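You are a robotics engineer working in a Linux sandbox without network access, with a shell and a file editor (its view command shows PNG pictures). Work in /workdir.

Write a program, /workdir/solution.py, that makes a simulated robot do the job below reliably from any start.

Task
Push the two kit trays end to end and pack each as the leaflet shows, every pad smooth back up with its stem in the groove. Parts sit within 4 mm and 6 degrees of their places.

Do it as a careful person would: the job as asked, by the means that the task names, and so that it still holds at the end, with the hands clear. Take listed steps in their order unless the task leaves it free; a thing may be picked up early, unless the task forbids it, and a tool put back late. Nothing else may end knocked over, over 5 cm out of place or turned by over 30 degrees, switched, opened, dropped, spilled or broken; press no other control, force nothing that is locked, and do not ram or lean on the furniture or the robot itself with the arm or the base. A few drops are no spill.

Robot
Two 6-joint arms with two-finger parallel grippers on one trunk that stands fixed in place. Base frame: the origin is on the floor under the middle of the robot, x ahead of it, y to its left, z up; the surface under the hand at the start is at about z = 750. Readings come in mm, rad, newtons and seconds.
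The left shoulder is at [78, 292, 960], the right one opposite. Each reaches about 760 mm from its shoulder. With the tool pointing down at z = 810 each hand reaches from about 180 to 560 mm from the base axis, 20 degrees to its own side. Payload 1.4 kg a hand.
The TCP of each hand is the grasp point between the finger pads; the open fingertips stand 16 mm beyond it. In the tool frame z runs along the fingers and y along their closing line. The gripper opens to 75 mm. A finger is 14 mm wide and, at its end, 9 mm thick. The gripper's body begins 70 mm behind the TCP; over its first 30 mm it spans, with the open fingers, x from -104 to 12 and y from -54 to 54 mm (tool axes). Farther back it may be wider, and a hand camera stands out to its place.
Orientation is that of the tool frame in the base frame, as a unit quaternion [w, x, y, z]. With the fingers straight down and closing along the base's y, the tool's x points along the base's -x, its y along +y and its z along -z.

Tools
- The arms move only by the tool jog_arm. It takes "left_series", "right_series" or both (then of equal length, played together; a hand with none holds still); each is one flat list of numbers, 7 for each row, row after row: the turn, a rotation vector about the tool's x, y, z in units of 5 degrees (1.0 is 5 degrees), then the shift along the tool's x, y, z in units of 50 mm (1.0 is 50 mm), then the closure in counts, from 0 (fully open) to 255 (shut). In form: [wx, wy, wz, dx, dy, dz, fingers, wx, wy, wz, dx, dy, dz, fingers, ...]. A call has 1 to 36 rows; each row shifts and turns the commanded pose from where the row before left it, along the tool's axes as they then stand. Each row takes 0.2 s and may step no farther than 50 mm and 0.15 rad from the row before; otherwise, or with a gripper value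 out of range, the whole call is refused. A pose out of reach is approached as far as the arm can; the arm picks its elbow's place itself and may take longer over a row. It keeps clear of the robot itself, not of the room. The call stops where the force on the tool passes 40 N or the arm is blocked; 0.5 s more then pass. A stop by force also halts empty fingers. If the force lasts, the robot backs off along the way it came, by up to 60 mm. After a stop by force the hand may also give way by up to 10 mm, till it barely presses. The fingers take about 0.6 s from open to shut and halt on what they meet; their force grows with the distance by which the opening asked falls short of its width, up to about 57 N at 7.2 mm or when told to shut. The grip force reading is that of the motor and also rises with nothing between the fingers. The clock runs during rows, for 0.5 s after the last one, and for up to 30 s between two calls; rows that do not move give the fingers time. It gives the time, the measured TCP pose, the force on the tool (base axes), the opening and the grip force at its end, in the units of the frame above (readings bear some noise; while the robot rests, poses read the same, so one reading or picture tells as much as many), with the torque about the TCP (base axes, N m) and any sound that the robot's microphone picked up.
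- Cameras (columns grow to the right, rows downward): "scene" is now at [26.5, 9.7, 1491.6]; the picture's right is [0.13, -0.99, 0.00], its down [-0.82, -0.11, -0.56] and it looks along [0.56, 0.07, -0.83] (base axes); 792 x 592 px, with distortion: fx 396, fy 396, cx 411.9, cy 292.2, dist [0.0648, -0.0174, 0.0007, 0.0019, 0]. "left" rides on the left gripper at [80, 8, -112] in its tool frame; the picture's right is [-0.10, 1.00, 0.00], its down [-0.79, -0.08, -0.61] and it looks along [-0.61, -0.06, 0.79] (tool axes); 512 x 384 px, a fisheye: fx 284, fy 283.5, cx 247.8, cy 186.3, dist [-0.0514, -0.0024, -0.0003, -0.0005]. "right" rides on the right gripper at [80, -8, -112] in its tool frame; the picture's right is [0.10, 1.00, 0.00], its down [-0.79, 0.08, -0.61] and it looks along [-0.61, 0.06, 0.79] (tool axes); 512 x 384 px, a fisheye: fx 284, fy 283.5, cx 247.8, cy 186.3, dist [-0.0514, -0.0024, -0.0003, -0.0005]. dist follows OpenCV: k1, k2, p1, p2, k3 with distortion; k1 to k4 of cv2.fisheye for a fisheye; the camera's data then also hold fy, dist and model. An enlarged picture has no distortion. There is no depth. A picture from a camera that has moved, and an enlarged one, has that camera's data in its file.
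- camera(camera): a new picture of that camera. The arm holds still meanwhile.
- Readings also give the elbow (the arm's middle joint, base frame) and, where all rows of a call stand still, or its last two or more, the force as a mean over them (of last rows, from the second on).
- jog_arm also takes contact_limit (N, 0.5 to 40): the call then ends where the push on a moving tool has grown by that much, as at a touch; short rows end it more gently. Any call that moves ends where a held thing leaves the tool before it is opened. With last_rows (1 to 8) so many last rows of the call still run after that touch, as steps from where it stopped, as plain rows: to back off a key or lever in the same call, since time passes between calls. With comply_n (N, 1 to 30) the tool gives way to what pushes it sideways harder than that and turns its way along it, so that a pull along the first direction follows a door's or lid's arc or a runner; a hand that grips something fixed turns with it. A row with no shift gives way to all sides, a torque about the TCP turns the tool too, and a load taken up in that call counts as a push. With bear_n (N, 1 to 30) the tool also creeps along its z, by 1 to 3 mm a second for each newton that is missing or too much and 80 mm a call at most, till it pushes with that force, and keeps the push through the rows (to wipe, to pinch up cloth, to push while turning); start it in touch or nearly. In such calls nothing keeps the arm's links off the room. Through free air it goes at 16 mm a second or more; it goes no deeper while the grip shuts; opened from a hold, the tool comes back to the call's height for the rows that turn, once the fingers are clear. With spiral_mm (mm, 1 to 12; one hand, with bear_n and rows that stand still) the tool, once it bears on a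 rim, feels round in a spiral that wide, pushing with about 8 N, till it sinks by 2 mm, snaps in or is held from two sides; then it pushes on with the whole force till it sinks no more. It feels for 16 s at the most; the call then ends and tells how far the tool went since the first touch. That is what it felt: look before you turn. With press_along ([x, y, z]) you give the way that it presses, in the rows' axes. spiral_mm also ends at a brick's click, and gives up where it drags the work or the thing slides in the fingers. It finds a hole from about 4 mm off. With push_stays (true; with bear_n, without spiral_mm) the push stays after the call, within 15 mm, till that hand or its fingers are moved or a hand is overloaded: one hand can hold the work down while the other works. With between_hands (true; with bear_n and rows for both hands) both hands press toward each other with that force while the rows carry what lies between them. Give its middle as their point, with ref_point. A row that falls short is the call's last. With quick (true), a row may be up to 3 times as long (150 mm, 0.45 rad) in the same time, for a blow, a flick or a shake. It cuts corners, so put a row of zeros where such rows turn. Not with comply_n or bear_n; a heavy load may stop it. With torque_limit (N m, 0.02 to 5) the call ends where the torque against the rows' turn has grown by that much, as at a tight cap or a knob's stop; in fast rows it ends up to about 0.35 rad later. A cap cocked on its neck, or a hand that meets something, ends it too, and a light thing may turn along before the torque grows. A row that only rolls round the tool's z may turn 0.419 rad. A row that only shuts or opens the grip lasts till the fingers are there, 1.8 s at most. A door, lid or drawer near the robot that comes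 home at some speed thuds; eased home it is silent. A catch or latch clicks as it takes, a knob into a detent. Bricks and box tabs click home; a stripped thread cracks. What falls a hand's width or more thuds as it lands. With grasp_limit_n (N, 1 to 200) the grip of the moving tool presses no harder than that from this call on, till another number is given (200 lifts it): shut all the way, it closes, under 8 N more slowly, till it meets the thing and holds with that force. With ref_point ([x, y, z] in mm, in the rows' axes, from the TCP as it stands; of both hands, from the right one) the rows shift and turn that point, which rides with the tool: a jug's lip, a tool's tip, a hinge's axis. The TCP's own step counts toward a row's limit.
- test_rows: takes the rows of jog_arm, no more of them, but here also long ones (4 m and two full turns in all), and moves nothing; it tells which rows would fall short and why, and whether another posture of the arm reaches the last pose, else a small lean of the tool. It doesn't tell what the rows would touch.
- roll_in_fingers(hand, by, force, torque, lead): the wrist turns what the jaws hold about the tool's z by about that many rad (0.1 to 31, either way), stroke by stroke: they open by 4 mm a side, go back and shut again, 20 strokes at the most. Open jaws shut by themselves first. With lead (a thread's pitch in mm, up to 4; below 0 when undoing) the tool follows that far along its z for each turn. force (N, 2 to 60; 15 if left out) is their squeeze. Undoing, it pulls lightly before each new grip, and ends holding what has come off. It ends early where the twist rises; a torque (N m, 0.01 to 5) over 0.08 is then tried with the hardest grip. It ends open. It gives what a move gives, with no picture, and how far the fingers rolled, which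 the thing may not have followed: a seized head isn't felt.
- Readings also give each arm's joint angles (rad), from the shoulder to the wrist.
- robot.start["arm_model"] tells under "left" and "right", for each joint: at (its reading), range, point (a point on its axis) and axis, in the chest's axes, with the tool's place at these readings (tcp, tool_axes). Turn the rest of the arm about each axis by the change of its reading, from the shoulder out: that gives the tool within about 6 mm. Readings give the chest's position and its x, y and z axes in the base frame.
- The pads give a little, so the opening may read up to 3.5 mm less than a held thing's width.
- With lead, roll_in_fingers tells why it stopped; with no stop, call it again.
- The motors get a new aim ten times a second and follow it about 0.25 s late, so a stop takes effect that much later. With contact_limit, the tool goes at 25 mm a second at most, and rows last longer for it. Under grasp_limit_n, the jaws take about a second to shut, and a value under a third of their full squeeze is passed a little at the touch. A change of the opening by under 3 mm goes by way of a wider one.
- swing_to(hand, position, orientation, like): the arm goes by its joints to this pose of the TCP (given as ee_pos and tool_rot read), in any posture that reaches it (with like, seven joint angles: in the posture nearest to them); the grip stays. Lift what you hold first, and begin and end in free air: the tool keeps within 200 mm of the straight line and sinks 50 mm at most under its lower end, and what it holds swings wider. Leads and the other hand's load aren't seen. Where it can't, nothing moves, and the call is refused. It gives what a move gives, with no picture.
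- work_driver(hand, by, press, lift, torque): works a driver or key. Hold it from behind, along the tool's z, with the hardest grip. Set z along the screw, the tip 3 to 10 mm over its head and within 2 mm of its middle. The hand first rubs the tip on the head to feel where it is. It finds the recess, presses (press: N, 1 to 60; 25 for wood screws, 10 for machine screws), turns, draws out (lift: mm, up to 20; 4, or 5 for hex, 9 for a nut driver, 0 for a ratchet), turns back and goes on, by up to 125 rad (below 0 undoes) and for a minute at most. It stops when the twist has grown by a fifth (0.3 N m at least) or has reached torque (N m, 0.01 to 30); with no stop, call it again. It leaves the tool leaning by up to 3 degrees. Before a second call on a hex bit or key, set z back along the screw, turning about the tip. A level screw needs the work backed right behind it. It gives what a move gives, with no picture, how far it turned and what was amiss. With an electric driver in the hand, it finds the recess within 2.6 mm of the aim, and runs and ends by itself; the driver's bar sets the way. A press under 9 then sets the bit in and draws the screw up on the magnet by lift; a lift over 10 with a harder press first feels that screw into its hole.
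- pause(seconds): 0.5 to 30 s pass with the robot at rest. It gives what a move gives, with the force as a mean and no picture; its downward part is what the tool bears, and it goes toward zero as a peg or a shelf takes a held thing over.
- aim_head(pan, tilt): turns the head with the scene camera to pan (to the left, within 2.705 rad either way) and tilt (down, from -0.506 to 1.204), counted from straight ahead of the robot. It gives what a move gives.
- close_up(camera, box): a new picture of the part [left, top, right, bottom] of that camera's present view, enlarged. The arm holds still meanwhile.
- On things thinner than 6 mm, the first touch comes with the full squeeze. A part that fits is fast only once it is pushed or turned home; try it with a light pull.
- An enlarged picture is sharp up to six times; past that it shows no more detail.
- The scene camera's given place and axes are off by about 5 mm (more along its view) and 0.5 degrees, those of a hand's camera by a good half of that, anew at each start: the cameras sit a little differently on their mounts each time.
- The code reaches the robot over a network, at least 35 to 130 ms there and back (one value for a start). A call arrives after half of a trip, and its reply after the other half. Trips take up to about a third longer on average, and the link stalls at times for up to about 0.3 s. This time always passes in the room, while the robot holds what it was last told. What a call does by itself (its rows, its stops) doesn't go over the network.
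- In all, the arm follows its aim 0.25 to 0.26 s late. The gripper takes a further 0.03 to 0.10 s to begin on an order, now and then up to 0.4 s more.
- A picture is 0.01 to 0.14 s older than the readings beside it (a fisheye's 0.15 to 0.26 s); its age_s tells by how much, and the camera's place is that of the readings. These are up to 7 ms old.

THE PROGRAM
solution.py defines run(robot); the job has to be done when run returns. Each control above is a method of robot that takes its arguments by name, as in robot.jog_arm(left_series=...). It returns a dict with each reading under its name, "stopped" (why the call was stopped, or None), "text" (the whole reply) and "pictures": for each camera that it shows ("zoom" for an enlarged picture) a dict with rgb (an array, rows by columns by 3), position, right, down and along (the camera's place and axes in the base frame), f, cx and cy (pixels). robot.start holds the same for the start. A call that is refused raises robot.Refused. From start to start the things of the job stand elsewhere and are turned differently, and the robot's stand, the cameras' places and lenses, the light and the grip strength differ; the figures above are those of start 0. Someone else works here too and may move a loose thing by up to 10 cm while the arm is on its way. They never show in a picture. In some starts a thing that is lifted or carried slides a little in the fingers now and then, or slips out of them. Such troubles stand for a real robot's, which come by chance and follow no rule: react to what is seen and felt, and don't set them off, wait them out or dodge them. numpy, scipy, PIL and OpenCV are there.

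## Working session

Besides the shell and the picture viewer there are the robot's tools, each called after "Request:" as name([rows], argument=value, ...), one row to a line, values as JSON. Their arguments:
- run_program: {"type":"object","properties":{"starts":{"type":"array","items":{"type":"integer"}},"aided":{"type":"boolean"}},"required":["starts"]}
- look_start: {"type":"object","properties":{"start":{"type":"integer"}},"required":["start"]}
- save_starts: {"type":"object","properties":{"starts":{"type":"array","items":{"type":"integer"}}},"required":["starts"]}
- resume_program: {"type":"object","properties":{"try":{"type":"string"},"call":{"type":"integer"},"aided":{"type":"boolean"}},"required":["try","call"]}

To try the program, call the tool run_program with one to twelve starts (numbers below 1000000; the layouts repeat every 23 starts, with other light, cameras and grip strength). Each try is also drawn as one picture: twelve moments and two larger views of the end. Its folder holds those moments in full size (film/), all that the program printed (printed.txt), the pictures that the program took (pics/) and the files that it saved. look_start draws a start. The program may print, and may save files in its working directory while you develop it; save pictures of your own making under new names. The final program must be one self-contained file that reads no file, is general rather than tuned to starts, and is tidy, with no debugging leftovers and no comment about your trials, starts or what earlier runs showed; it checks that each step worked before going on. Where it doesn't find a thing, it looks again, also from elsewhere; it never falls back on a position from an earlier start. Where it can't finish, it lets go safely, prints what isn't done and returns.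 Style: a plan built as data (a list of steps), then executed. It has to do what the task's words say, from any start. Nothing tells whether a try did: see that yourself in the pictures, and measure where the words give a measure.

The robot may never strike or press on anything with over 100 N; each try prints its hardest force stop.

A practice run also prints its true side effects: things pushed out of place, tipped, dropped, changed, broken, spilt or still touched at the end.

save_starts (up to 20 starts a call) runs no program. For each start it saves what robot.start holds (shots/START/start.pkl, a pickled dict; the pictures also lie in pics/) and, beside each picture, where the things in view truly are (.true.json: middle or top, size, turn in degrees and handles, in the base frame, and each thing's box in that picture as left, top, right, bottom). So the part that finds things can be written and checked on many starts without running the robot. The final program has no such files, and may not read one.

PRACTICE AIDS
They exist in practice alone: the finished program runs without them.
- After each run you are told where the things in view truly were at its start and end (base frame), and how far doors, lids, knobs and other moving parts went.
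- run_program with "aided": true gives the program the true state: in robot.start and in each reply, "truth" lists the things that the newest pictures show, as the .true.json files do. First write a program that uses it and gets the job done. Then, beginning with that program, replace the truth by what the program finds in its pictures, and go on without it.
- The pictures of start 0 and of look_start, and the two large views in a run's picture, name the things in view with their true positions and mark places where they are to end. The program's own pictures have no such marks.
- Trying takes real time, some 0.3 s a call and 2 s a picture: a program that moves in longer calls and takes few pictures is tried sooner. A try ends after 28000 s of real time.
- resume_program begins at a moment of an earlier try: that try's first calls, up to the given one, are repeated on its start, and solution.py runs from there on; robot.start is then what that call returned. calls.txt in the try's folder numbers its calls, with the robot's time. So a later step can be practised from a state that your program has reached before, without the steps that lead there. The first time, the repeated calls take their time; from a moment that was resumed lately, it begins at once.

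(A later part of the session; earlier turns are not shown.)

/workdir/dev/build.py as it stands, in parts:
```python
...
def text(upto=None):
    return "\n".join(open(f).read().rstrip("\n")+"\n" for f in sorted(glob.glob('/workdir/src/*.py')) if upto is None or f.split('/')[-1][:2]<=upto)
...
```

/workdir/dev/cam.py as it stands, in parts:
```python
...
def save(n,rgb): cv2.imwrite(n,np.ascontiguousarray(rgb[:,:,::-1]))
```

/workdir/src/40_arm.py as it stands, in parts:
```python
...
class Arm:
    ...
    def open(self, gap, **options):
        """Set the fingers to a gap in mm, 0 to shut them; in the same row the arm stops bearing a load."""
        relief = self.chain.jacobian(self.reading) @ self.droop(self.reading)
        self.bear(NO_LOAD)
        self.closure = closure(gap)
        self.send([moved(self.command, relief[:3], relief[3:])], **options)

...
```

```bash
cd /workdir; cat src/70_parts.py
```

```text
# ---------------------------------------------------------------- packing the parts

Stop = collections.namedtuple("Stop", "z x y pitch", defaults=(0, 0, 0))


class Packing(typing.NamedTuple):
    """How one kind of part is gripped, brought into its tray and checked there."""

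    seat: np.ndarray            # its pose in the tray
    play: np.ndarray            # how it may lie there
    holds: list                 # the ways to hold it, best first
    width: float                # of what is gripped, in mm
    force: float                # the squeeze, in N
    mass: float                 # in kg
    stops: list                 # offsets from the seat through which it is brought in free air
    touches: list               # those that follow, where it may bear on the tray
    slack: float                # how far above the last of them it may be let go
    nudges: list                # shifts to try in turn while it sticks
    leans: tuple = (0,)         # how far the hand may lean sideways as it takes it
    rest: np.ndarray = None     # where on a tray it can lie for a new grip
    narrow: bool = False        # whether its way in is so narrow that it takes a close aim and no pushing
    trim: tuple = None          # the axes along which it is set right after a last look
    shake: bool = False         # whether the opened fingers shake it home
    limits: np.ndarray = None   # how far from its seat it may be seen to lie
    spot: tuple = None          # where a fingertip can press on it
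    drag: float = 0             # the way along y in which it is dragged if it isn't seen; 0 if never dragged


def holds(corner, tilts, rolls=(0,)):
    """Poses of the hand with the fingertips' lowest edge at a point of a part."""
    return [pose(corner) @ about("z", roll) @ about("y", -tilt) @ DOWN @ pose((-7, 0, -16))
            for tilt in tilts for roll in rolls]


def pouch_seat(pitch):
    """How a pouch lies at a pitch: on the post's shaft, and against the tray's near wall."""
    sin, cos = math.sin(pitch * DEG), math.cos(pitch * DEG)
    x = 33 * cos + 30 * sin - 62.5
    return pose((x, -76.7, 53.3 + (19.1 + (x + 10) * sin) / cos)) @ about("y", -pitch)


ALONG = [(x, 0, 0) for x in (0, -1.2, 1.2, -2.4, 2.4)]
AROUND = [(0, 0, 0), (-1, -1.5, 0), (1, 1.5, 0), (-1.5, 1.5, 0)]
POUCH_PITCH = 12
PACKING = {
    "post": Packing(
        seat=pose((-10.2, 2, 53.3)) @ about("y", -2), play=sigmas((1.2, 1.2, 0.6), (0.4, 5, 0.7)),
        holds=holds((0.5, 44.9, 22), (38, 40, 35, 30)) + holds((-5, 44.9, 25), (38, 40, 42, 44)),
        width=24, force=200, mass=0.37,
        stops=[Stop(100), Stop(68), Stop(34), Stop(10, x=-1)], touches=[Stop(2.8, x=-2)], slack=7, nudges=AROUND,
        trim=(1, 1, 1), limits=sigmas((8, 9, 5), 9), spot=(54.1, 44.9, 42.9)),
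    "link": Packing(
        seat=pose((44.7, -40.5, 74)), play=sigmas((1.5, 2, 0.7), (1, 2, 1.5)),
        holds=holds((0, 0, 9.2), (15, 20, 25, 10, 30, 5, 35, 0, 40, 45, -5), (90, -90)),
        width=17, force=40, mass=0.05,
        stops=[Stop(z, x=-0.7, y=-2) for z in (37, 31)], touches=[Stop(17, x=-0.7, y=-0.3)], slack=5.5, nudges=ALONG,
        rest=pose((-48, -20, 102)), narrow=True, trim=(0, 1, 0),
        limits=sigmas((5.5, 2.7, 6), 6), spot=(0, 0, 14.2), drag=-1),
    "pad": Packing(
        seat=pose((14, -27.8, 95)), play=sigmas((2, 2, 0.7), (1, 1, 2)),
        holds=(holds((-62.5, 0, 2.5), (30, 35, 40, 45, 50)) + holds((-65, 0, 2.5), (24, 18))
               + holds((-66.5, 0, 2.5), (12, 6))),
        width=8.4, force=200, mass=0.08,
        stops=[Stop(z, x=-2.5, y=-1.1, pitch=6.5) for z in (22, 8)],
        touches=[Stop(3.7, x=-2.5, y=-1.1, pitch=6.5), Stop(3.7, x=2, y=-0.3, pitch=6.5),
                 Stop(1.7, x=1.5, y=-0.3, pitch=3.2)],
        slack=5.5, nudges=ALONG[:3], shake=True, limits=sigmas((7, 5, 4), 6), spot=(0, 0, 8)),
    "pouch": Packing(
        seat=pouch_seat(POUCH_PITCH), play=sigmas(2.5, 4),
        holds=holds((24, 0, 24.5), (0, 5, -5, 10, 15, 20)), width=6, force=40, mass=0.01,
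        stops=[Stop(z, x=-1.7, y=-0.7, pitch=9) for z in (38, 26, 16)],
        touches=[Stop(7.3, x=-1.2, y=0.3, pitch=2), Stop(5.3, x=-3.7, y=0.7, pitch=2)], slack=5,
        nudges=[(0, 0, 0), (-4.5, 0, 0), (-9, 0.5, 0), (2.5, -1, 0), (0, 2, 0)],
        leans=(0, 3, 6, 9, 12, 15, 18)),
    "cable": Packing(
        seat=pose((13, 88, 71)) @ about("y", 10.5), play=sigmas((2.5, 3.5, 1), (3, 1.5, 4)),
        holds=holds((-3, 0.5, 2.4), (20, 25, 15, 30, 10, 35, 5, 0)), width=17, force=25, mass=0.02,
        stops=[Stop(z, x=1.5, y=-2.2) for z in (47, 34)], touches=[Stop(30.5, x=2, y=-1.1)], slack=5, nudges=AROUND,
        leans=(0, 4, 8), rest=pose((14, -27.8, 103)), trim=(0, 1, 0),
        limits=sigmas((8, 3, 7), (10, 6, 3.7)), spot=(-24, 2.5, 15), drag=6)}
Grip = collections.namedtuple("Grip", "room arm pick hold")
CARRYING = TABLE + 128


def opening(packing):
    return packing.width + min(20, 2 * packing.width)


def offset(seat, stop):
    return moved(seat, (stop.x, stop.y, stop.z), (0, stop.pitch * DEG, 0))


def room_at(arm, packing, goal, hold):
    """The room that an arm has left as it brings a part to a pose."""
    return min(arm.spare(offset(goal, stop) @ hold) for stop in (packing.stops[0], packing.touches[-1])) - 3


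def choose_grip(bench, part, source, goal):
    """The grip that leaves most room at both ends of a part's way; room below 0 means there is none."""
    packing, grips = PACKING[part.kind.name], []
    points = hand_points(opening(packing))
    for arm, (rank, hold) in itertools.product(bench.arms, enumerate(packing.holds)):
        there = room_at(arm, packing, goal, hold)
        corner = pose(carry(hold, (7, 0, 16)))
        outward = np.sign((source[:3, 3] - arm.chain.points[0]) @ source[:3, 1])
        for lean in packing.leans if there > -3 else ():
            pick = corner @ about("x", outward * lean) @ inverse(corner) @ hold
            here = min(arm.spare(raised(source @ pick, height)) for height in (0, 20)) - 3
            if here > -3:
                room = min(there, here, 2 * bench.clearance(carry(source @ pick, points), part))
                failures = sum(np.allclose(pick, failed, atol=0.1) for failed in part.failed_picks)
                grips.append((min(room, 13) - 2 * rank / len(packing.holds) - 0.9 * lean - 3 * failures,
                              Grip(room, arm, pick, hold)))
    return max(grips, key=lambda each: each[0])[1] if grips else Grip(-1000, None, None, None)


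def cross_over(bench, arm, goal, part=None):
    """Bring a hand to a pose by way of a height that clears the trays."""
    def aloft(frame):
        points = carry(inverse(arm.hand) @ bench.place(part), part.shape.bulk) if part else [(0, 0, 20)]
        return arm.within_reach(raised(frame, max(0, CARRYING - carry(frame, points)[:, 2].min())))

    arm.move(aloft(arm.hand), aloft(goal), goal)


def pick_up(bench, part, grip):
    packing, arm, world = PACKING[part.kind.name], bench.use(grip.arm), bench.world

    def over(distance, aside=0):
        frame = bench.place(part) @ grip.pick @ pose((0, aside, -distance))
        return arm.within_reach(frame) if distance else frame

    def straddle(number, share, aside):
        """Lower the fingers on both sides of the part; narrower and to one side they miss what stands beside it."""
        spare = (opening(packing) - packing.width) * share
        arm.closure = closure(packing.width + spare)
        arm.settle(over(14, aside * spare), 2)
        return arm.work_to(over(0, aside * spare)) and (arm.hand - over(0))[2, 3] < 2 + number / 2

    arm.closure = closure(opening(packing))
    cross_over(bench, arm, over(95))
    bench.expect(arm, part)
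    part.failed_picks.append(grip.pick)
    arm.move(over(32))
    bench.expect(arm, part)
    if not any(straddle(number, *way) for number, way in enumerate(((1, 0), (0.65, 0), (0.6, 1 / 3), (0.6, -1 / 3)))):
        raise Trouble(f"the fingers do not get round {part.name}")
    before = arm.hand
    arm.open(0, grasp_limit_n=packing.force)
    if abs(arm.gap - packing.width + 1) > 4 or (arm.hand - before)[2, 3] > 2.7:
        raise Trouble(f"{part.name} is not properly between the fingers ({arm.gap:.0f} mm)")
    part.failed_picks, part.origin = [], bench.place(part)
    slip = inverse(arm.hand) @ over(0)
    held = arm.hand @ pose((slip[0, 3], 0, slip[2, 3]), (0, to_six(slip)[4], 0)) @ inverse(grip.hold)
    world.put(part, held, sigmas((1.2, 1, 1.2), (1.5, 2.5, 1.5)), arm)
    arm.bear(Load(packing.mass, carry(part.frame, part.shape.middle)))
    arm.move(arm.within_reach(raised(arm.hand, 25)), pace=15)


def line_up(bench, part, tray):
    """See how a part sits in the fingers, and where its tray is; the head sees too little of a held post."""
    arm = part.holder
    if arm.gap < PACKING[part.kind.name].width - 4:
        raise Trouble(f"{part.name} slipped out of the fingers")
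    bench.world.loosen(part, sigmas((1, 0.2, 1), (0.3, 2, 0.3)), inverse(part.frame))
    tray_seen = bench.sight.look(arm, part, tray)[-1]
    return bench.sight.look(None, *[part] * (part.kind.name != "post"), tray)[-1] or tray_seen


def shake_home(arm):
    """Wag the opened fingers, until they no longer find a part standing up between them."""
    middle, gap = raised(arm.hand, 0.5), arm.gap
    for reach in (5, 7, 9):
        for side in (-1, 1, 0):
            arm.move(moved(middle, (0, side * reach, 0)), pace=5, free=False)
        arm.open(0)
        home = arm.gap < 3
        arm.open(gap)
        if home:
            break


def let_go(bench, part, frame, spread, shake=False):
    """Open the fingers a little, so that a part comes to lie at about a pose, and lift them clear."""
    arm = part.holder
    bench.world.put(part, frame, spread)
    arm.open(arm.gap + 4.5)
    if shake:
        shake_home(arm)
    arm.move(arm.within_reach(raised(arm.hand, 22)), pace=10)


def put_down(bench, part, tray, packing):
    arm, seat, stops, touches = bench.use(part.holder), packing.seat, packing.stops, packing.touches

    def over(stop, nudge=(0, 0, 0)):
        return bench.place(tray) @ pose(nudge) @ offset(seat, stop) @ inverse(bench.place(part)) @ arm.hand

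    def lower(nudge):
        for stop in stops:
            if not arm.work_to(over(stop, nudge), 0.8 if packing.narrow and stop is stops[-1] else 1.3):
                return False
        for stop in touches:
            arm.press(over(stop, nudge), tries=1 if packing.narrow else 3)
        return (arm.hand - over(touches[-1]))[2, 3] < packing.slack

    cross_over(bench, arm, arm.within_reach(raised(over(stops[0]), 25)), part)
    line_up(bench, part, tray)
    for nudge in packing.nudges:
        arm.settle(over(stops[0], nudge), 2)
        if not line_up(bench, part, tray):
            raise Trouble(f"{tray.name} is not where it was")
        if lower(nudge):
            break
    else:
        raise Trouble(f"{part.name} does not go down into its place")
    for _ in range(2 if packing.trim else 0):
        line_up(bench, part, tray)
        miss = difference(over(touches[-1]), arm.hand)[:3] * packing.trim
        if np.abs(miss).max() < 1.2:
            break
        arm.press(moved(arm.hand, miss), within=0.9)
    let_go(bench, part, bench.place(tray) @ seat, packing.play, packing.shake)
    arm.closure = 0
    arm.move(arm.within_reach(raised(arm.hand, 60)))


def hover(bench, arm, tray, packing):
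    """Bring a hand over a seat, and see the tray from there."""
    x, y, _ = carry(bench.place(tray) @ packing.seat, packing.spot)
    arm.closure = 0
    arm.move(arm.within_reach(pose((x - 15, y, TABLE + 180)) @ about("y", -10) @ DOWN))
    bench.expect(arm, tray)


def misfit(bench, arm, part, tray):
    """How far a packed part is seen to lie from its seat, as a share of its limits."""
    packing = PACKING[part.kind.name]
    hover(bench, arm, tray, packing)
    bench.world.put(part, bench.place(tray) @ packing.seat, packing.play)
    seen = bench.sight.look(arm, part)[0], bench.sight.look(None, *bench.trays, part)[-1]
    offsets = to_six(inverse(bench.place(tray) @ packing.seat) @ bench.place(part))
    return np.abs(offsets / packing.limits).max() if any(seen) else math.inf


def pointing(arm, point, tilt):
    """A hand's attitude for touching a point: tilted as told, or more if only that reaches it."""
    attitudes = [about("y", -each) @ DOWN for each in range(tilt, 35, 5)]
    return next((each for each in attitudes if arm.spare(pose(point) @ each @ pose((0, 0, -16))) > 9), attitudes[-1])


def coax(arm, spot, drag=(0, 0)):
    """Press the shut fingertips lightly on a spot and drag them; returns how far above it they came to rest."""
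    start = pose(spot) @ pointing(arm, spot, 10) @ pose((-3, 0, -16))
    arm.closure = 255
    arm.move(arm.within_reach(raised(start, 30)))
    arm.work_to(raised(start, 12), 2)
    arm.move(raised(start, -6), pace=5, free=False)
    height = (arm.hand - start)[2, 3]
    if any(drag):
        arm.move(moved(start, (*drag, -6)), pace=3, free=False)
    arm.move(raised(arm.hand, 20), arm.within_reach(raised(arm.hand, 55)), pace=15)
    return height


def tamp_post(bench, arm, tray):
    """A packed post can roll so that its eye stays in the air: press that down."""
    packing = PACKING["post"]
    coax(arm, carry(bench.place(tray) @ packing.seat, packing.spot))


def level_pad(bench, arm, tray):
    """A packed pad's edge can stay on the tray's rim: feel for that, and draw it off."""
    near, far = (carry(bench.place(tray) @ PACKING["pad"].seat, (x, 0, 8)) for x in (-25, 40))
    for side in (-7, 7, -10, 10, None):
        heights = coax(arm, far), coax(arm, near)
        rise = heights[0] - heights[1]
        if abs(rise) < 2 and max(heights) < 2:
            return
        if side:
            coax(arm, far if rise > 0 else near, (-math.copysign(10, rise), side))
    print("a pad does not feel level")


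def bed_in(bench, kind, index):
    """See that a packed part lies in its seat, and help it there if it doesn't."""
    packing, helps = PACKING[kind], {"post": tamp_post, "pad": level_pad}
    arm, tray = bench.use(bench.arms[index]), bench.trays[index]
    part = bench.content(tray, kind)
    if kind in helps:
        hover(bench, arm, tray, packing)
        helps[kind](bench, arm, tray)
    for attempt in range(4):
        if misfit(bench, arm, part, tray) < 1:
            return
        here, there = (carry(frame, packing.spot) for frame in (bench.place(part), bench.place(tray) @ packing.seat))
        drag = (there - here)[1] if abs(there - here)[1] > 0.1 else packing.drag
        if attempt < 3:
            coax(arm, here, (0, drag + math.copysign(4 + attempt, drag) if packing.drag else 0))
    print(f"{part.name} is not seen to lie exactly in its place")


def fetch(bench, kind, goal):
    """Take a loose part of a kind, so that it gets to a pose or else to a rest on the way there."""
    packing = PACKING[kind]
    loose = [part for part in bench.things[kind] if part not in bench.packed]
    grips = {part: choose_grip(bench, part, bench.place(part), goal) for part in loose}
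    ways = {part: np.linalg.norm((bench.place(part) - goal)[:3, 3]) for part in loose}
    part = max(loose, key=lambda each: min(grips[each].room, 10) - 0.01 * ways[each])
    grip = grips[part]
    if grip.room < 0 and packing.rest is not None:
        rests = [bench.place(stand) @ packing.rest for stand in bench.trays]
        firsts = [choose_grip(bench, part, bench.place(part), rest) for rest in rests]
        grip = max((first._replace(room=min(first.room, choose_grip(bench, part, rest, goal).room))
                    for first, rest in zip(firsts, rests)), key=lambda each: each.room)
    if grip.room < 0:
        raise Trouble(f"there is no grip that takes {part.name} to its tray")
    pick_up(bench, part, grip)
    return part


def put_in(bench, kind, index):
    """Put one part of a kind into a tray, with a new grip on the way if need be."""
    def room_to(frame):
        return room_at(part.holder, packing, frame, inverse(bench.place(part)) @ part.holder.hand)

    def room_via(stand):
        rest = bench.place(stand) @ packing.rest
        return min(room_to(rest), choose_grip(bench, part, rest, goal).room)

    packing, tray = PACKING[kind], bench.trays[index]
    if bench.content(tray, kind):
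        return
    part = next((part for part in bench.things[kind] if part.holder), None)
    if not part:
        keep_joined(bench, 2.6 if (kind, index) == ("pouch", 1) else 7)
    goal = bench.place(tray) @ packing.seat
    part = part or fetch(bench, kind, goal)
    if packing.rest is not None and room_to(goal) < -1:
        resting = packing._replace(seat=packing.rest, stops=[Stop(16), Stop(5)], touches=[Stop(1.5)],
                                   narrow=False, trim=None)
        put_down(bench, part, max(bench.trays, key=room_via), resting)
        part = fetch(bench, kind, goal)
    try:
        put_down(bench, part, tray, packing)
    finally:
        if not part.holder:
            bench.packed[part] = tray


def pack(bench, kind, index):
    put_in(bench, kind, index)
    if PACKING[kind].limits is not None:
        bed_in(bench, kind, index)
```

```bash
cd /workdir; cat src/80_pouches.py src/90_plan.py src/55_bench.py src/50_sight.py
```

```text
# ---------------------------------------------------------------- setting the pouches straight
# A pouch balances on the post's shaft and only friction holds its slant, so a knock tips it towards the wall.

CORNER = np.array([33, 0, 30])


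def fit_pouch(views):
    """The pitch and pose in its tray at which a pouch's crest fits some views best, and how well; each
    view comes with the tray's pose in it."""
    sides = np.array([[(x, ys[side], CREST_HEIGHT) for x, *ys in CREST] for side in (0, 1)])
    shares = np.linspace(0.1, 0.9, 4)[:, None, None, None]
    rim = sides[:, :-1] * (1 - shares) + sides[:, 1:] * shares
    beyond = rim + 0.05 * np.cross((0, 0, 1), np.diff(sides, axis=1)) * np.array([1, -1])[:, None, None]
    spread, random = np.array([14, 0.8, 2.5, 0.6, 2.5 * DEG, 2.5 * DEG]), np.random.default_rng(0)
    tried = np.c_[random.uniform(2, 65, 5000), random.standard_normal((5000, 5)) * spread[1:]]
    for blur in (4, 3, 2, 1.5, 1.2, 1.2):
        frames = np.array([pouch_seat(pitch) @ pose(shift, (lean, 0, yaw)) for pitch, *shift, lean, yaw in tried])
        score = -0.004 * ((tried / spread)[:, 1:] ** 2).sum(1)
        for view, tray in views:
            seen = tray @ frames
            here, there = (view.pixels(points.reshape(-1, 3) @ seen[:, :3, :3].swapaxes(1, 2) + seen[:, None, :3, 3])
                           for points in (rim, beyond))
            normals = (there - here) / np.linalg.norm(there - here, axis=2, keepdims=True)
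            match = -(sample(view.slope(POUCH.tone, blur), here) * normals).sum(2)
            score += (match * np.abs(match)).mean(1) / len(views)
        best = tried[np.argsort(-score)[:30]]
        jitter = random.standard_normal((30, 30, 6)) * spread * 0.05 * blur
        jitter[:, 0] = 0
        tried = (best[:, None] + jitter).reshape(-1, 6)
    pitch, _, y, _, lean, yaw = best[0]
    return pitch, pouch_seat(pitch) @ pose((0, y, 0), (lean, 0, yaw)), score.max()


def gauge_pouch(bench, arm, part, tray):
    """The pitch of a packed pouch, as a hand's camera sees it from the side and from above."""
    arm.closure, views = closure(16), []
    for aside, height in ((80, 180), (0, 152)):
        cross_over(bench, arm, bench.place(tray) @ pose((-4.2, aside - 76.7, height)) @ about("y", -9.5) @ DOWN)
        bench.expect(arm, tray)
        view = bench.sight.picture(arm, carry(bench.place(tray) @ pouch_seat(19), block((-40, 40), (-8, 8), (10, 36))))
        views.append((view, bench.world.relative(view, tray)))
    pitch, frame, score = fit_pouch(views)
    if score < 0.2:
        raise Trouble(f"{part.name} is not seen in its place")
    bench.world.put(part, bench.place(tray) @ frame, sigmas(0.7, 1.5))
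    return pitch, math.degrees(to_six(frame)[5])


def press_pouch(bench, arm, part, tray, pitch, give):
    """Press a packed pouch's raised corner down to a pitch; give is the room (mm) it gets to tip back."""
    def fingertip(point, shift):
        return bench.place(tray) @ pose(point + shift) @ attitude @ pose((0, 0, -16))

    frame = inverse(bench.place(tray)) @ bench.place(part)
    start, end = carry(frame, CORNER), carry(pouch_seat(pitch), CORNER)
    end += (give, (frame[1, 3] - end[1]) / 2, 0)
    arm.closure, attitude = 255, pointing(arm, carry(bench.place(tray), end), 0)
    arm.move(fingertip(start, (0, 0, 10)))
    arm.work_to(fingertip(start, (0, 0, 4)), 0.7)
    arm.move(fingertip(start, (0, 0, 0.5)), fingertip(end, 0), pace=2, free=False)
    for _ in range(2):
        if abs((arm.hand - fingertip(end, 0))[2, 3]) > 0.5:
            arm.move(fingertip(end, 0), pace=2, free=False)
    arm.move(fingertip(end, (0, 0, 4)), fingertip(end, (0, 0, 12)), pace=3, free=False)


def straighten_pouch(bench, index, within):
    """Bring a packed pouch to the leaflet's slant, within some degrees."""
    arm, tray = bench.use(bench.arms[index]), bench.trays[index]
    part, aim, give, pressed = bench.content(tray, "pouch"), POUCH_PITCH + 2, 6, False
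    for attempt in range(9):
        pitch, yaw = gauge_pouch(bench, arm, part, tray)
        if pressed:
            aim -= np.clip(0.6 * (pitch - POUCH_PITCH), -2, 2)
        if pressed and pitch < POUCH_PITCH - 2.5:
            tamp_post(bench, arm, tray)
            pressed = False
        elif math.hypot(pitch - POUCH_PITCH, yaw / 2) < within + attempt / 6:
            return
        elif pitch > POUCH_PITCH - 2:
            press_pouch(bench, arm, part, tray, min(aim, pitch - 1), max(pitch - aim, 2) / 10)
            pressed = True
        else:
            press_pouch(bench, arm, part, tray, pitch - 3, give)
            give, pressed = give + 1, True
    raise Trouble(f"{part.name} does not keep its slant")

# ---------------------------------------------------------------- the plan

# The steps after a vital one depend on it.
Step = collections.namedtuple("Step", "what action arguments vital", defaults=((), True))
BOTH = ((1, "left"), (0, "right"))


def packing_steps(*kinds):
    return [Step(f"pack a {kind} into the {side} tray", pack, (kind, index)) for kind in kinds for index, side in BOTH]


def pouch_steps(verb, within):
    return [Step(f"{verb} the {side} pouch", straighten_pouch, (index, within), vital=False) for index, side in BOTH]


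PLAN = [Step("find everything", survey),
        Step("turn the trays the same way round", turn_trays),
        Step("push the trays end to end", join_trays),
        *packing_steps("post", "link", "pad", "pouch"),
        *[Step(f"check the {side} pad again", bed_in, ("pad", index), vital=False) for index, side in BOTH],
        *pouch_steps("steady", 6),
        *packing_steps("cable"),
        *pouch_steps("steady", 6),
        Step("check that the trays still stand end to end", keep_joined, (2.6,), vital=False),
        *pouch_steps("straighten", 2.8),
        Step("check the trays once more", keep_joined, (3.6,), vital=False),
        *pouch_steps("check", 4.5)]


def find_in_seat(bench, part):
    """A part that slipped out right over its seat may have dropped into it."""
    packing = PACKING[part.kind.name]
    for tray in bench.trays:
        seat = bench.place(tray) @ packing.seat
        if not bench.content(tray, part.kind.name) and np.linalg.norm(seat[:2, 3] - part.fell_at[:2]) < 20:
            bench.world.put(part, seat, packing.play)
            if bench.sight.look(None, tray, part)[1] or part.kind.name == "pouch":
                bench.packed[part] = tray


def recover(bench):
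    """After trouble: get the hands clear, and see afresh where things are."""
    slipped = []
    for arm in bench.arms:
        part = bench.held(arm)
        if part and arm.gap < PACKING[part.kind.name].width - 4:
            bench.lose(part)
            arm.bear(NO_LOAD)
            slipped.append(part)
        if not bench.held(arm) and not arm.parked and arm.closure > 254 and arm.gap > 2:
            arm.open(arm.gap + 6)
        arm.park()
    for part in slipped:
        find_in_seat(bench, part)
    busy = any(map(bench.held, bench.arms))
    for things in [bench.trays] if busy else bench.things.values():
        loose = [thing for thing in things if thing not in bench.packed and not thing.holder]
        if loose:
            bench.locate(*loose)
    follow_trays(bench)


def perform(bench, step):
    """Try a step a few times; True if it worked."""
    for attempt in range(5 if step.vital else 2):
        try:
            if attempt:
                recover(bench)
            step.action(bench, *step.arguments)
            return True
        except Trouble as trouble:
            print(f"{step.what}: {trouble}")
    return False


def put_back(bench, arm):
    """Return a part that is still in the hand to where it was taken."""
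    part = bench.held(arm)
    if part:
        bench.use(arm)
        goal = part.origin @ inverse(bench.place(part)) @ arm.hand
        cross_over(bench, arm, arm.within_reach(raised(goal, 25)), part)
        arm.press(arm.within_reach(raised(goal, 1)))
        let_go(bench, part, part.origin, sigmas(3, 5))


def withdraw(bench):
    """Leave both hands empty and clear of the work."""
    for action, arm in itertools.product((put_back, lambda _, each: each.park()), bench.arms):
        try:
            action(bench, arm)
        except Trouble as trouble:
            print("while clearing the hands:", trouble)


def run(robot):
    bench = Bench(robot)
    for number, step in enumerate(PLAN):
        if not perform(bench, step):
            print("not done:", "; ".join(left.what for left in (PLAN[number:] if step.vital else [step])))
            if step.vital:
                break
    withdraw(bench)

# ---------------------------------------------------------------- the bench

class Bench:
    """The robot and the things before it. Trays count from the right."""

    def __init__(self, robot):
        self.world = World()
        self.right, self.left = self.arms = [Arm(robot, self.world, side) for side in ("right", "left")]
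        self.sight = Sight(robot, self.world, self.arms)
        self.things = {name: [Thing(f"{name} {number}", kind.shape, kind) for number in (1, 2)]
                       for name, kind in KINDS.items()}
        self.trays, self.packed, self.row = self.things["tray"], {}, None

    def place(self, thing):
        return self.world.place(thing)

    def held(self, arm):
        """The part that an arm holds, if any."""
        return next((thing for thing in self.world.things if thing.holder is arm and thing.kind), None)

    def content(self, tray, kind):
        """The part of a kind that is packed in a tray, if any."""
        return next((part for part in self.things[kind] if self.packed.get(part) is tray), None)

    def use(self, arm):
        """Clear the way for one arm, or for the head's view alone."""
        for other in self.arms:
            if other is not arm:
                other.park()
        return arm

    def nearer_arm(self, point):
        return self.left if point[1] > 0 else self.right

    def clearance(self, points, ignored):
        """The least distance from points to the things that lie about."""
        least = 50.0
        for thing in self.world.things:
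            if thing is not ignored and not thing.holder:
                local = carry(inverse(self.place(thing)), points)
                local = local[np.linalg.norm(local - thing.shape.middle, axis=1) < 180]
                for planes in thing.shape.blockers if len(local) else ():
                    least = min(least, (local @ planes[:, :3].T + planes[:, 3]).max(1).min())
        return least

    def lose(self, part):
        """A part is no longer where it was, and has to be searched for."""
        part.fell_at = self.place(part)[:3, 3]
        self.world.drop(part)

    def expect(self, arm, thing):
        """A thing has to be where it is believed to be, as this hand sees it."""
        if not (self.sight.look(arm, thing)[0] or self.sight.look(arm, thing)[0]):
            if thing not in self.trays:
                self.lose(thing)
            raise Trouble(f"{thing.name} is not where it was")

    def track(self, arm, thing):
        """Follow a thing that the hand is moving, with whichever camera sees it."""
        if not self.sight.look(None, thing)[0]:
            self.expect(arm, thing)

    def locate(self, *things):
        """Make sure where things of one kind are: look where they were, else search."""
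        for attempt in range(2):
            known = [thing for thing in things if thing.frame is not None]
            seen = dict(zip(known, self.sight.look(None, *known))) if known else {}
            lost = [thing for thing in things if not seen.get(thing)]
            if not lost:
                return
            if all(arm.parked for arm in self.arms):
                break
            self.use(None)
        kinds = [lost[0].kind] + [fallen(thing.kind, thing.fell_at) for thing in lost if thing.fell_at is not None]
        searches = [(self.sight.find, kind) for kind in kinds] + [(self.search_by_hand, kind) for kind in kinds[::-1]]
        for seek, kind in searches:
            lost = lost and seek(lost, kind)
        if lost:
            raise Trouble(f"{lost[0].name} was not found")

    def search_by_hand(self, lost, kind):
        """Go over a kind's region with a hand's camera; returns the things that are still missing."""
        (near, far), ys = kind.region
        free = [arm for arm in self.arms if not self.held(arm)]
        rows = np.linspace(*ys, 2 * math.ceil((ys[1] - ys[0]) / 360) + 1)[1::2]
        for x, y in itertools.product(np.arange(near + 70, far + 50, 120), rows):
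            arm = self.use(min(free, key=lambda each: each is not self.nearer_arm((x, y))))
            arm.closure = 0
            arm.move(arm.within_reach(pose((min(x - 40, 470), y, TABLE + 215)) @ DOWN))
            lost = self.sight.find(lost, kind._replace(region=((x - 75, x + 75), (y - 180, y + 180))), arm)
            if not lost:
                break
        self.use(None)
        return lost


def survey(bench):
    """Find everything, then learn how each arm truly stands from its own camera."""
    bench.use(None)
    bench.sight.turn_head(0.0)
    for things in bench.things.values():
        bench.locate(*things)
    bench.trays.sort(key=lambda tray: bench.place(tray)[1, 3])
    for arm, tray, outward in zip(bench.arms, bench.trays, (-1, 1)):
        bench.use(arm)
        x, y = bench.place(tray)[:2, 3]
        for roll, tilt in ((0, 10), (50, 10), (0, 40)):
            over = flat(x, y, TABLE + 103, roll * outward) @ about("y", -tilt) @ DOWN @ pose((0, 0, -150))
            arm.move(arm.within_reach(over))
            bench.sight.look(arm, arm.fingers, *sorted(bench.trays, key=lambda other: other is not tray))

# ---------------------------------------------------------------- finding things

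Kind = collections.namedtuple("Kind", "name shape heights spread region headings")
ANY_WAY = np.arange(-90, 90, 5)
KINDS = {kind.name: kind for kind in (
    Kind("tray", TRAY, [TABLE], sigmas((20, 20, 0.3), (0.1, 0.1, 4)), ((260, 560), (-400, 320)), ANY_WAY),
    Kind("post", POST, [800.5], sigmas((20, 20, 1), (0.5, 3, 3)), ((480, 660), (-320, 280)), np.arange(-9, 10, 3)),
    Kind("pad", PAD, [784], sigmas((20, 20, 0.5), (0.4, 0.4, 4)), ((280, 640), (180, 560)), np.arange(-45, 46, 5)),
    Kind("link", LINK, [756], sigmas((20, 20, 0.4), (0.5, 1, 4)), ((240, 660), (-620, -260)), ANY_WAY),
    Kind("cable", CABLE, [756], sigmas((20, 20, 0.5), (2, 1, 4)), ((240, 660), (-620, -260)), np.arange(0, 360, 5)),
    Kind("pouch", POUCH, [756], sigmas((20, 20, 0.5), (3, 1, 4)), ((440, 680), (-620, -260)), np.arange(-108, -71, 3)))}


def fallen(kind, point):
    """How a part may lie that slipped out of the fingers over a point: on the table, a board or the trays."""
    heights = [800.5, 795] if kind.name == "post" else [TABLE + 3, TABLE + 30, TABLE + 102]
    headings = np.arange(-30, 31, 4) if kind.name == "post" else np.union1d(kind.headings, ANY_WAY)
    return Kind(kind.name, kind.shape, heights, sigmas((20, 20, 5), 4), point[:2, None] + (-150, 150), headings)


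class Sight:
    """Takes pictures and keeps the world's beliefs up to date."""

    def __init__(self, robot, world, arms):
        self.robot, self.world = robot, world
        self.lenses = {arm: View(robot.start["pictures"][arm.side], arm) for arm in arms}
        self.lenses[None] = View(robot.start["pictures"]["scene"])

    def turn_head(self, pan):
        self.robot.aim_head(pan=pan, tilt=1.0)
        self.lenses[None] = View(self.robot.camera(camera="scene")["pictures"]["scene"])

    def picture(self, arm, points):
        """A picture of these points from an arm's camera, or from the head's; None if they are out of view."""
        lens, camera = self.lenses[arm], arm.side if arm else "scene"
        seen = carry(inverse(self.world.eye(lens)), points)
        pixels = lens.pixels(seen[seen[:, 2] > 10])
        if not len(pixels):
            return None
        pad = max(12.0, (lens.size[0] / 6 - np.ptp(pixels, axis=0).max()) / 2)
        low, high = np.maximum(pixels.min(0) - pad, 0), np.minimum(pixels.max(0) + pad, lens.size - 1)
        if (high - low).min() < 20:
            return None
        if (high - low).max() > (0.4 if arm else 0.8) * lens.size[0]:
            view = View(self.robot.camera(camera=camera)["pictures"][camera], arm)
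        else:
            box = [int(edge) for edge in (*low, *high)]
            view = View(self.robot.close_up(camera=camera, box=box)["pictures"]["zoom"], arm)
        if arm:
            arm.reading = view.given @ inverse(arm.mount)
        return view

    def look(self, arm, *things):
        """Look at things; tells for each whether it is where it was believed to be, or None if hidden."""
        view = self.picture(arm, np.vstack([carry(self.world.place(thing), thing.shape.points) for thing in things]))
        return [view and self.world.observe(view, thing) for thing in things]

    def candidates(self, kind, arm, count):
        """Poses, best first, at which something of a kind is seen."""
        world, shape, margin = self.world, kind.shape, np.abs(kind.shape.points[:, :2]).max() / 2
        view = self.picture(arm, block(*np.add(kind.region, (-margin, margin)),
                                       (TABLE, max(kind.heights) + shape.points[:, 2].max())))
        if view is None:
            return []
        eye, others, found = world.eye(view), world.around(view, None), []
        for height in kind.heights:
            resting = pose((0, 0, height))
            for frame, score in search(view, eye, shape, resting, kind.region, kind.headings, 2 * count + 5):
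                fit = register(view, shape, inverse(eye) @ frame, np.diag(sigmas(3, (1, 1, 3)) ** 2), others)
                if fit.share > shape.share - 0.1 and fit.length > 2 * shape.length - 30:
                    found.append((score + fit.share, frame))
        return [frame for _, frame in sorted(found, key=lambda each: -each[0])]

    def admit(self, thing, frame, kind, arm):
        """Check a candidate in a close picture, either way round, and take it on if it holds."""
        world, shape, spread = self.world, kind.shape, kind.spread
        twins = [other for other in world.things if other.shape is thing.shape and other is not thing]
        if any(np.linalg.norm((world.place(twin) - frame)[:3, 3]) < 20 for twin in twins):
            return False
        view = self.picture(arm, carry(frame, shape.points * 1.15))
        if view is None:
            return False
        eye, others, fits = world.eye(view), world.around(view, thing), []
        for turn in (0, 180):
            start = inverse(eye) @ frame @ about("z", turn)
            fit = register(view, shape, start, np.diag(np.clip(spread, sigmas(2, 1), sigmas(4, 3)) ** 2), others)
            fits.append((fit.share + facing(view, shape, fit.pose), turn, fit))
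        _, turn, fit = max(fits, key=lambda each: each[0])
        if fit.share < shape.share or fit.length < shape.length:
            return False
        world.put(thing, frame @ about("z", turn), spread)
        world.learn(view, thing, fit)
        return True

    def find(self, things, kind, arm=None):
        """Search for things that lie as a kind tells; returns those that were not found."""
        missing = list(things)
        for thing in things:
            self.world.drop(thing)
        for frame in self.candidates(kind, arm, len(things)):
            if missing and self.admit(missing[0], frame, kind, arm):
                missing.pop(0)
        return missing


def facing(view, shape, relative):
    """How much better a shape's telltale points show its tone than they would were it turned round."""
    if shape.telltale is None:
        return 0
    spots = [view.pixels(carry(relative @ about("z", turn), shape.telltale)) for turn in (0, 180)]
    here, opposite = sample(view.tone(shape.tone), np.array(spots)).mean(1)
    return 3 * (here - opposite) / (abs(here) + abs(opposite) + 10)
```

```bash
cd /workdir; sed -n 148,212p runs/084_start111/calls.txt | cut -c1-170; ls runs/084_start111/pics | grep png | awk -F_ '$1>=148 && $1<=212' | tr '\n' ' '
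```

```text
148 197.2 s jog_arm
149 197.3 s camera
150 198.9 s jog_arm
151 199.0 s camera
152 200.5 s jog_arm
153 201.7 s jog_arm
154 203.1 s jog_arm
155 204.6 s jog_arm
156 206.7 s jog_arm
157 212.1 s jog_arm
158 212.2 s close_up
159 212.4 s close_up
160 212.6 s close_up
161 213.1 s close_up
162 213.3 s close_up
163 213.5 s close_up
164 213.7 s close_up
165 214.0 s close_up
166 214.2 s close_up
167 219.4 s jog_arm
168 219.5 s camera
169 221.1 s jog_arm
170 221.2 s camera
171 222.6 s jog_arm
172 223.8 s jog_arm
173 225.1 s jog_arm
174 226.5 s jog_arm
175 228.9 s jog_arm
176 233.9 s jog_arm
177 234.0 s close_up
178 234.2 s close_up
179 234.4 s close_up
180 235.0 s close_up
181 240.8 s jog_arm
182 240.9 s camera
183 243.6 s jog_arm
184 243.7 s camera
185 244.7 s close_up
186 244.9 s close_up
187 246.0 s jog_arm
188 246.1 s camera
189 252.0 s jog_arm
190 256.9 s jog_arm
191 257.0 s camera
192 262.3 s jog_arm
193 267.5 s jog_arm
194 267.6 s camera
195 273.4 s jog_arm
196 278.2 s jog_arm
197 278.3 s camera
198 283.5 s jog_arm
199 288.8 s jog_arm
200 288.9 s camera
201 294.6 s jog_arm
202 294.7 s close_up
203 294.9 s close_up
204 295.1 s close_up
205 295.7 s close_up
206 301.6 s jog_arm
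207 301.6 s camera
208 304.2 s jog_arm
209 304.4 s camera
210 306.3 s jog_arm
211 306.4 s camera
212 312.3 s jog_arm
148_left.png 152_zoom.png 154_zoom.png 157_left.png 161_zoom.png 163_zoom.png 165_zoom.png 167_zoom.png 170_zoom.png 172_zoom.png 175_left.png 177_left.png 185_zoom.png 186_zoom.png 187_zoom.png 188_zoom.png 189_zoom.png 190_zoom.png 191_zoom.png 192_zoom.png 193_zoom.png 195_left.png 197_left.png 205_zoom.png 206_zoom.png 207_zoom.png 208_zoom.png 211_left.png 
```

```bash
cd /workdir; python - <<'EOF'
from PIL import Image, ImageDraw
d='runs/084_start111/pics/'
names=['175_left','177_left','185_zoom','186_zoom','195_left','197_left','205_zoom','206_zoom','207_zoom','208_zoom','211_left','187_zoom']
W,H=480,360
im=Image.new('RGB',(W*4,H*3))
for i,n in enumerate(names):
    try:
        p=Image.open(d+n+'.png').convert('RGB'); p.thumbnail((W,H))
    except Exception as e:
        continue
    ImageDraw.Draw(p).text((3,3),n,fill=(255,0,0))
    im.paste(p,((i%4)*W,(i//4)*H))
im.save('/tmp/m.png')
EOF
```

```text
(no output)
```

View /tmp/m.png

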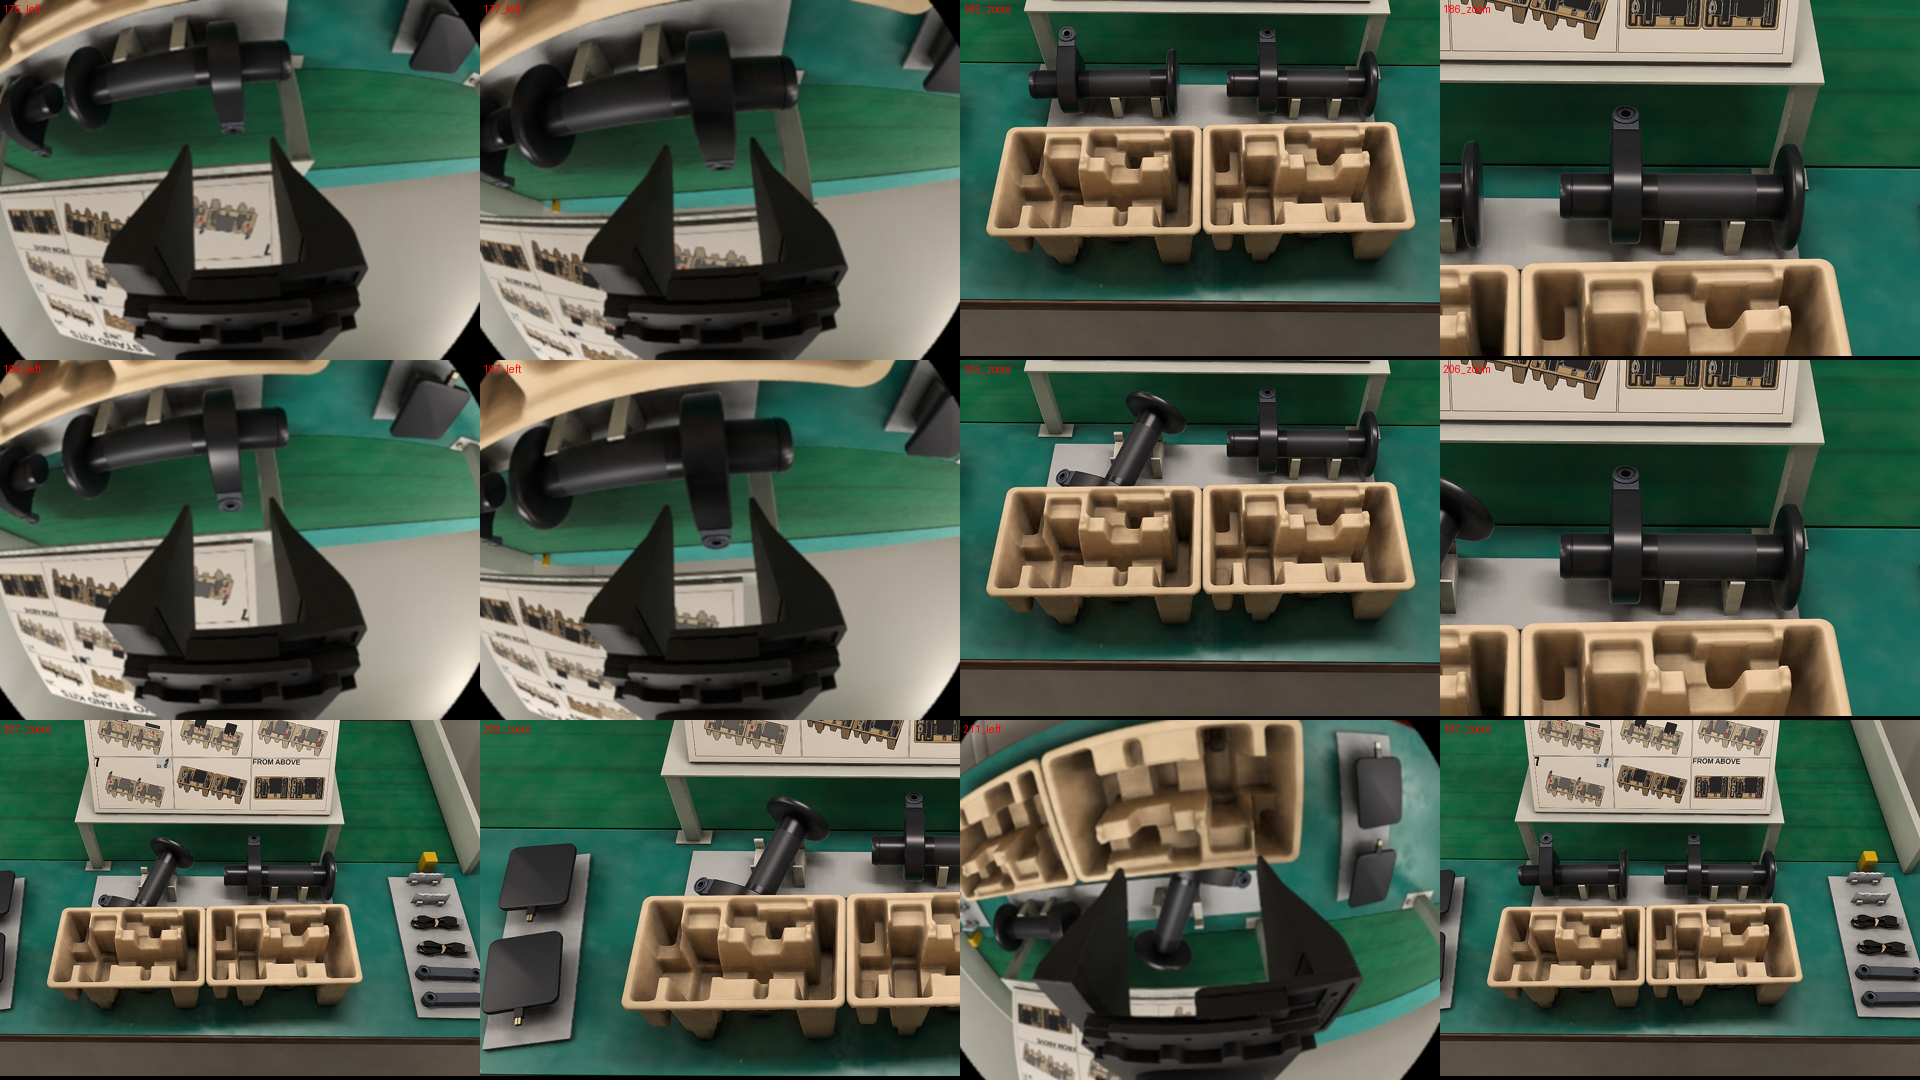

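```bash
cd /workdir; cat src/40_arm.py
```

```text
# ---------------------------------------------------------------- moving

DOWN = about("y", 180)


def between(start, end, share):
    step = difference(end, start) * share
    return moved(start, step[:3], step[3:])


def raised(frame, height):
    return moved(frame, (0, 0, height))


def closure(gap):
    """The gripper's count for a gap in mm."""
    return 255 * (1 - gap / 75)


class Friction:
    """How far each joint's command has to lead it: a bias, and a band that turns with its way."""

    USUAL = np.c_[np.zeros(6), np.array([3.7, 11, 7, 3, 7, 5.5]) * 1e-3]

    def __init__(self):
        self.mean = self.USUAL.copy()
        self.cov = np.tile(np.diag([5e-3, 1e-3]) ** 2, (6, 1, 1))

    def lead(self, way):
        return self.mean[:, 0] + way * self.mean[:, 1]

    def way(self, lead):
        return np.clip((lead - self.mean[:, 0]) / self.mean[:, 1], -1, 1)

    def doubt(self, angle):
        self.cov += np.diag([angle, angle / 8]) ** 2

    def fade(self, travel):
        """What was learnt holds only near the posture where it was learnt."""
        self.mean += (self.USUAL - self.mean) * (1 - np.exp(-travel / np.array([500, 4000])))
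        self.doubt(math.sqrt(1 + travel / 15) * 1e-3)

    def learn(self, way, lead):
        rows = np.c_[np.ones(6), way] * (np.abs(way) == 1)[:, None]
        shared = np.einsum("nij,nj->ni", self.cov, rows)
        gain = shared / ((rows * shared).sum(1) + 2e-3 ** 2)[:, None]
        self.mean += gain * np.clip(lead - self.lead(way), -0.015, 0.015)[:, None]
        self.mean = np.clip(self.mean, (-0.035, 0.001), (0.035, 0.02))
        self.cov -= gain[:, :, None] * shared[:, None]


class Arm:
    """One arm. Its goals are true poses; the world's error model turns them into commands."""

    SOFTNESS = 1 / np.array([80, 80, 80, 12, 10, 10])

    def __init__(self, robot, world, side):
        self.robot, self.world, self.side = robot, world, side
        self.chain, self.friction = Chain(robot.start, side), Friction()
        self.load, self.closure, self.parked = NO_LOAD, 0.0, False
        self.fingers = Thing(side + " hand", None)
        self.read(robot.start)
        self.command = self.reading
        self.mount = inverse(self.reading) @ View(robot.start["pictures"][side]).given
        world.add_arm(self)

    def read(self, reply):
        self.reading = quaternion_pose(reply[self.side + "_ee_pos"], reply[self.side + "_tool_rot"])
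        self.angles = np.array(reply[self.side + "_joint angles"])[Chain.JOINTS]
        self.gap, self.force = reply[self.side + "_finger_gap"], np.array(reply[self.side + "_force"])
        self.fingers.shape = hand_shape(round(self.gap))

    @property
    def hand(self):
        return self.world.hand(self)

    def limbs(self):
        """Shapes and poses of the upper arm, the forearm and the hand's camera."""
        _, points, axes = self.chain.links(self.angles)
        along = [(points[i + 1] - points[i]) / np.linalg.norm(points[i + 1] - points[i]) for i in (1, 2)]
        return [(LIMB, frame_of([np.cross(axes[1], z), axes[1], z], point))
                for z, point in zip(along, points[1:])] + [(CAMERA, self.hand)]

    def aim(self, goal):
        """The reading that the hand gives when it truly is at a pose."""
        reading = goal
        for _ in range(3):
            reading = inverse(self.world.warp(self, self.chain.posture(reading)[0])) @ goal
        return reading

    def spare(self, goal):
        """The room (mm) that the arm has left at a pose; below 0 it can't get there."""
        reading = self.aim(goal)
        return min(self.chain.posture(reading)[1], self.chain.from_body(reading))

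    def within_reach(self, goal):
        """The nearest pose that the arm gets to."""
        for _ in range(3):
            reading = self.aim(goal)
            goal = self.chain.within_reach(reading) @ inverse(reading) @ goal
        return goal

    def bear(self, load):
        """From now on the hand carries this load."""
        self.friction.doubt(0.01 * abs(load.mass - self.load.mass))
        self.load = load

    def droop(self, reading):
        """How far the load bends each joint."""
        return self.SOFTNESS * self.chain.weight(self.chain.posture(reading)[0], self.load, own=False)

    def lead(self):
        """How far each joint's command leads it, beyond what the load takes."""
        step = difference(self.command, self.reading)
        return np.linalg.solve(self.chain.jacobian(self.reading), step) + self.droop(self.reading)

    def send(self, commands, **options):
        """Play commanded poses, one a row."""
        rows = []
        for command in commands + commands[-1:]:
            step, self.command = to_six(inverse(self.command) @ command), command
            rows.append([*step[3:] / (5 * DEG), *step[:3] / 50, self.closure])
        for first in range(0, len(rows), 36):
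            series = [float(number) for row in rows[first:first + 36] for number in row]
            try:
                reply = self.robot.jog_arm(**{self.side + "_series": series}, **options)
            except self.robot.Refused as refusal:
                self.command = self.reading
                raise Trouble(f"a move of the {self.side} arm was refused ({refusal})") from refusal
            self.read(reply)
            short = any("out of reach" in key for key in reply) and first + 36 >= len(rows) and self.trails()
            if reply["stopped"] or short:
                self.command = self.reading
                raise Trouble(f"the {self.side} arm was stopped ({reply['stopped'] or 'out of reach'})")

    def trails(self):
        """Whether the hand is farther from its command than soft joints explain."""
        return np.abs(difference(self.command, self.reading) / sigmas(30, 12)).max() > 1

    def route(self, goals, pace):
        """Readings, a row apart, on straight lines through the goals; the wrist turns as its joints allow."""
        path = [self.reading]
        for end in map(self.aim, goals):
            start = path[-1]
            first, last = self.chain.posture(start)[0], self.chain.posture(end)[0]
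            for share in np.arange(1, 8) / 8 if np.abs(last - first).max() > 0.4 else ():
                via = self.chain.forward(first + share * (last - first))
                via[:3, 3] = between(start, end, share)[:3, 3]
                path.append(self.chain.within_reach(via))
            path.append(end)
        steps = [difference(end, start) for start, end in zip(path, path[1:])]
        marks = np.cumsum([0] + [max(np.linalg.norm(step[:3]), 400 * np.linalg.norm(step[3:]), 1e-6) for step in steps])
        count = math.ceil(1.5 * marks[-1] / pace)
        shares = np.arange(1, count + 1) / count
        places = np.interp(marks[-1] * shares ** 2 * (3 - 2 * shares), marks, np.arange(len(path)))
        return [between(path[int(at)], path[int(at) + 1], at % 1) for at in places if at < len(steps)] + path[-1:]

    def move(self, *goals, pace=36.0, free=True):
        """Go through true poses, at most pace mm a row; free tells that the hand ends touching nothing."""
        if self.spare(goals[-1]) < 0:
            raise Trouble(f"the {self.side} arm can't reach there")
        way, commands, before = self.friction.way(self.lead()), [], self.reading
        step = difference(self.aim(goals[-1]), before)
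        travel = np.linalg.norm(step[:3]) + 200 * np.linalg.norm(step[3:])
        self.friction.fade(travel)
        for reading in self.route(goals, pace):
            jacobian = self.chain.jacobian(reading)
            way = np.clip(way + np.linalg.solve(jacobian, difference(reading, before)) / 1.5e-3, -1, 1)
            lead, before = jacobian @ (self.friction.lead(way) - self.droop(reading)), reading
            commands += self.bridge(commands[-1] if commands else self.command, moved(reading, lead[:3], lead[3:]))
        self.parked = False
        self.world.fade(self, travel)
        self.send(commands)
        if free:
            self.friction.learn(way, self.lead())

    @staticmethod
    def bridge(start, end):
        """The rows that lead from one command to the next."""
        step = difference(end, start)
        count = int(max(np.linalg.norm(step[:3]) / 49, np.linalg.norm(step[3:]) / 0.145)) + 1
        return [between(start, end, share) for share in np.arange(1, count + 1) / count]

    def off(self, goal):
        """How far the hand is from a pose, in mm; height counts less, and a degree as 1.2 mm."""
        return np.linalg.norm(difference(goal, self.hand) / sigmas((1, 1, 1.5), 0.85))

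    def work_to(self, goal, within=1.3):
        """Work the soft joints up to a pose; False if something is in the way."""
        friction, misses = copy.deepcopy(self.friction), [self.off(goal)]
        while misses[-1] > within and len(misses) < (10 if min(misses) < 3.9 else 6 if min(misses) < 13 else 3):
            self.move(goal, pace=15)
            misses.append(self.off(goal))
            within *= 1.12
        if misses[-1] < 3.9:
            return True
        self.friction = friction
        return False

    def settle(self, goal, within=1.3):
        if not self.work_to(goal, within):
            raise Trouble(f"the {self.side} hand did not get to its place")

    def press(self, goal, within=1.5, tries=3):
        """Work up to a pose that something may block."""
        friction = copy.deepcopy(self.friction)
        for _ in range(tries):
            self.move(goal, pace=6)
            if self.off(goal) < within:
                break
        self.friction = friction

    def open(self, gap, **options):
        """Set the fingers to a gap in mm, 0 to shut them; in the same row the arm stops bearing a load."""
        relief = self.chain.jacobian(self.reading) @ self.droop(self.reading)
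        self.bear(NO_LOAD)
        self.closure = closure(gap)
        self.send([moved(self.command, relief[:3], relief[3:])], **options)

    def park(self):
        """Get out of the way; a hand that holds something stays over the table."""
        if not self.parked:
            here, outward = self.hand, 1 if self.side == "left" else -1
            aside = flat(200, 560 * outward, 1000, 50 * outward) @ about("y", -15) @ DOWN
            if self.load.mass:
                aside = self.within_reach(moved(here, (400, 430 * outward, 960) - here[:3, 3]))
            self.move(self.within_reach(raised(here, max(0, 960 - here[2, 3]))), aside)
            self.parked = True
```

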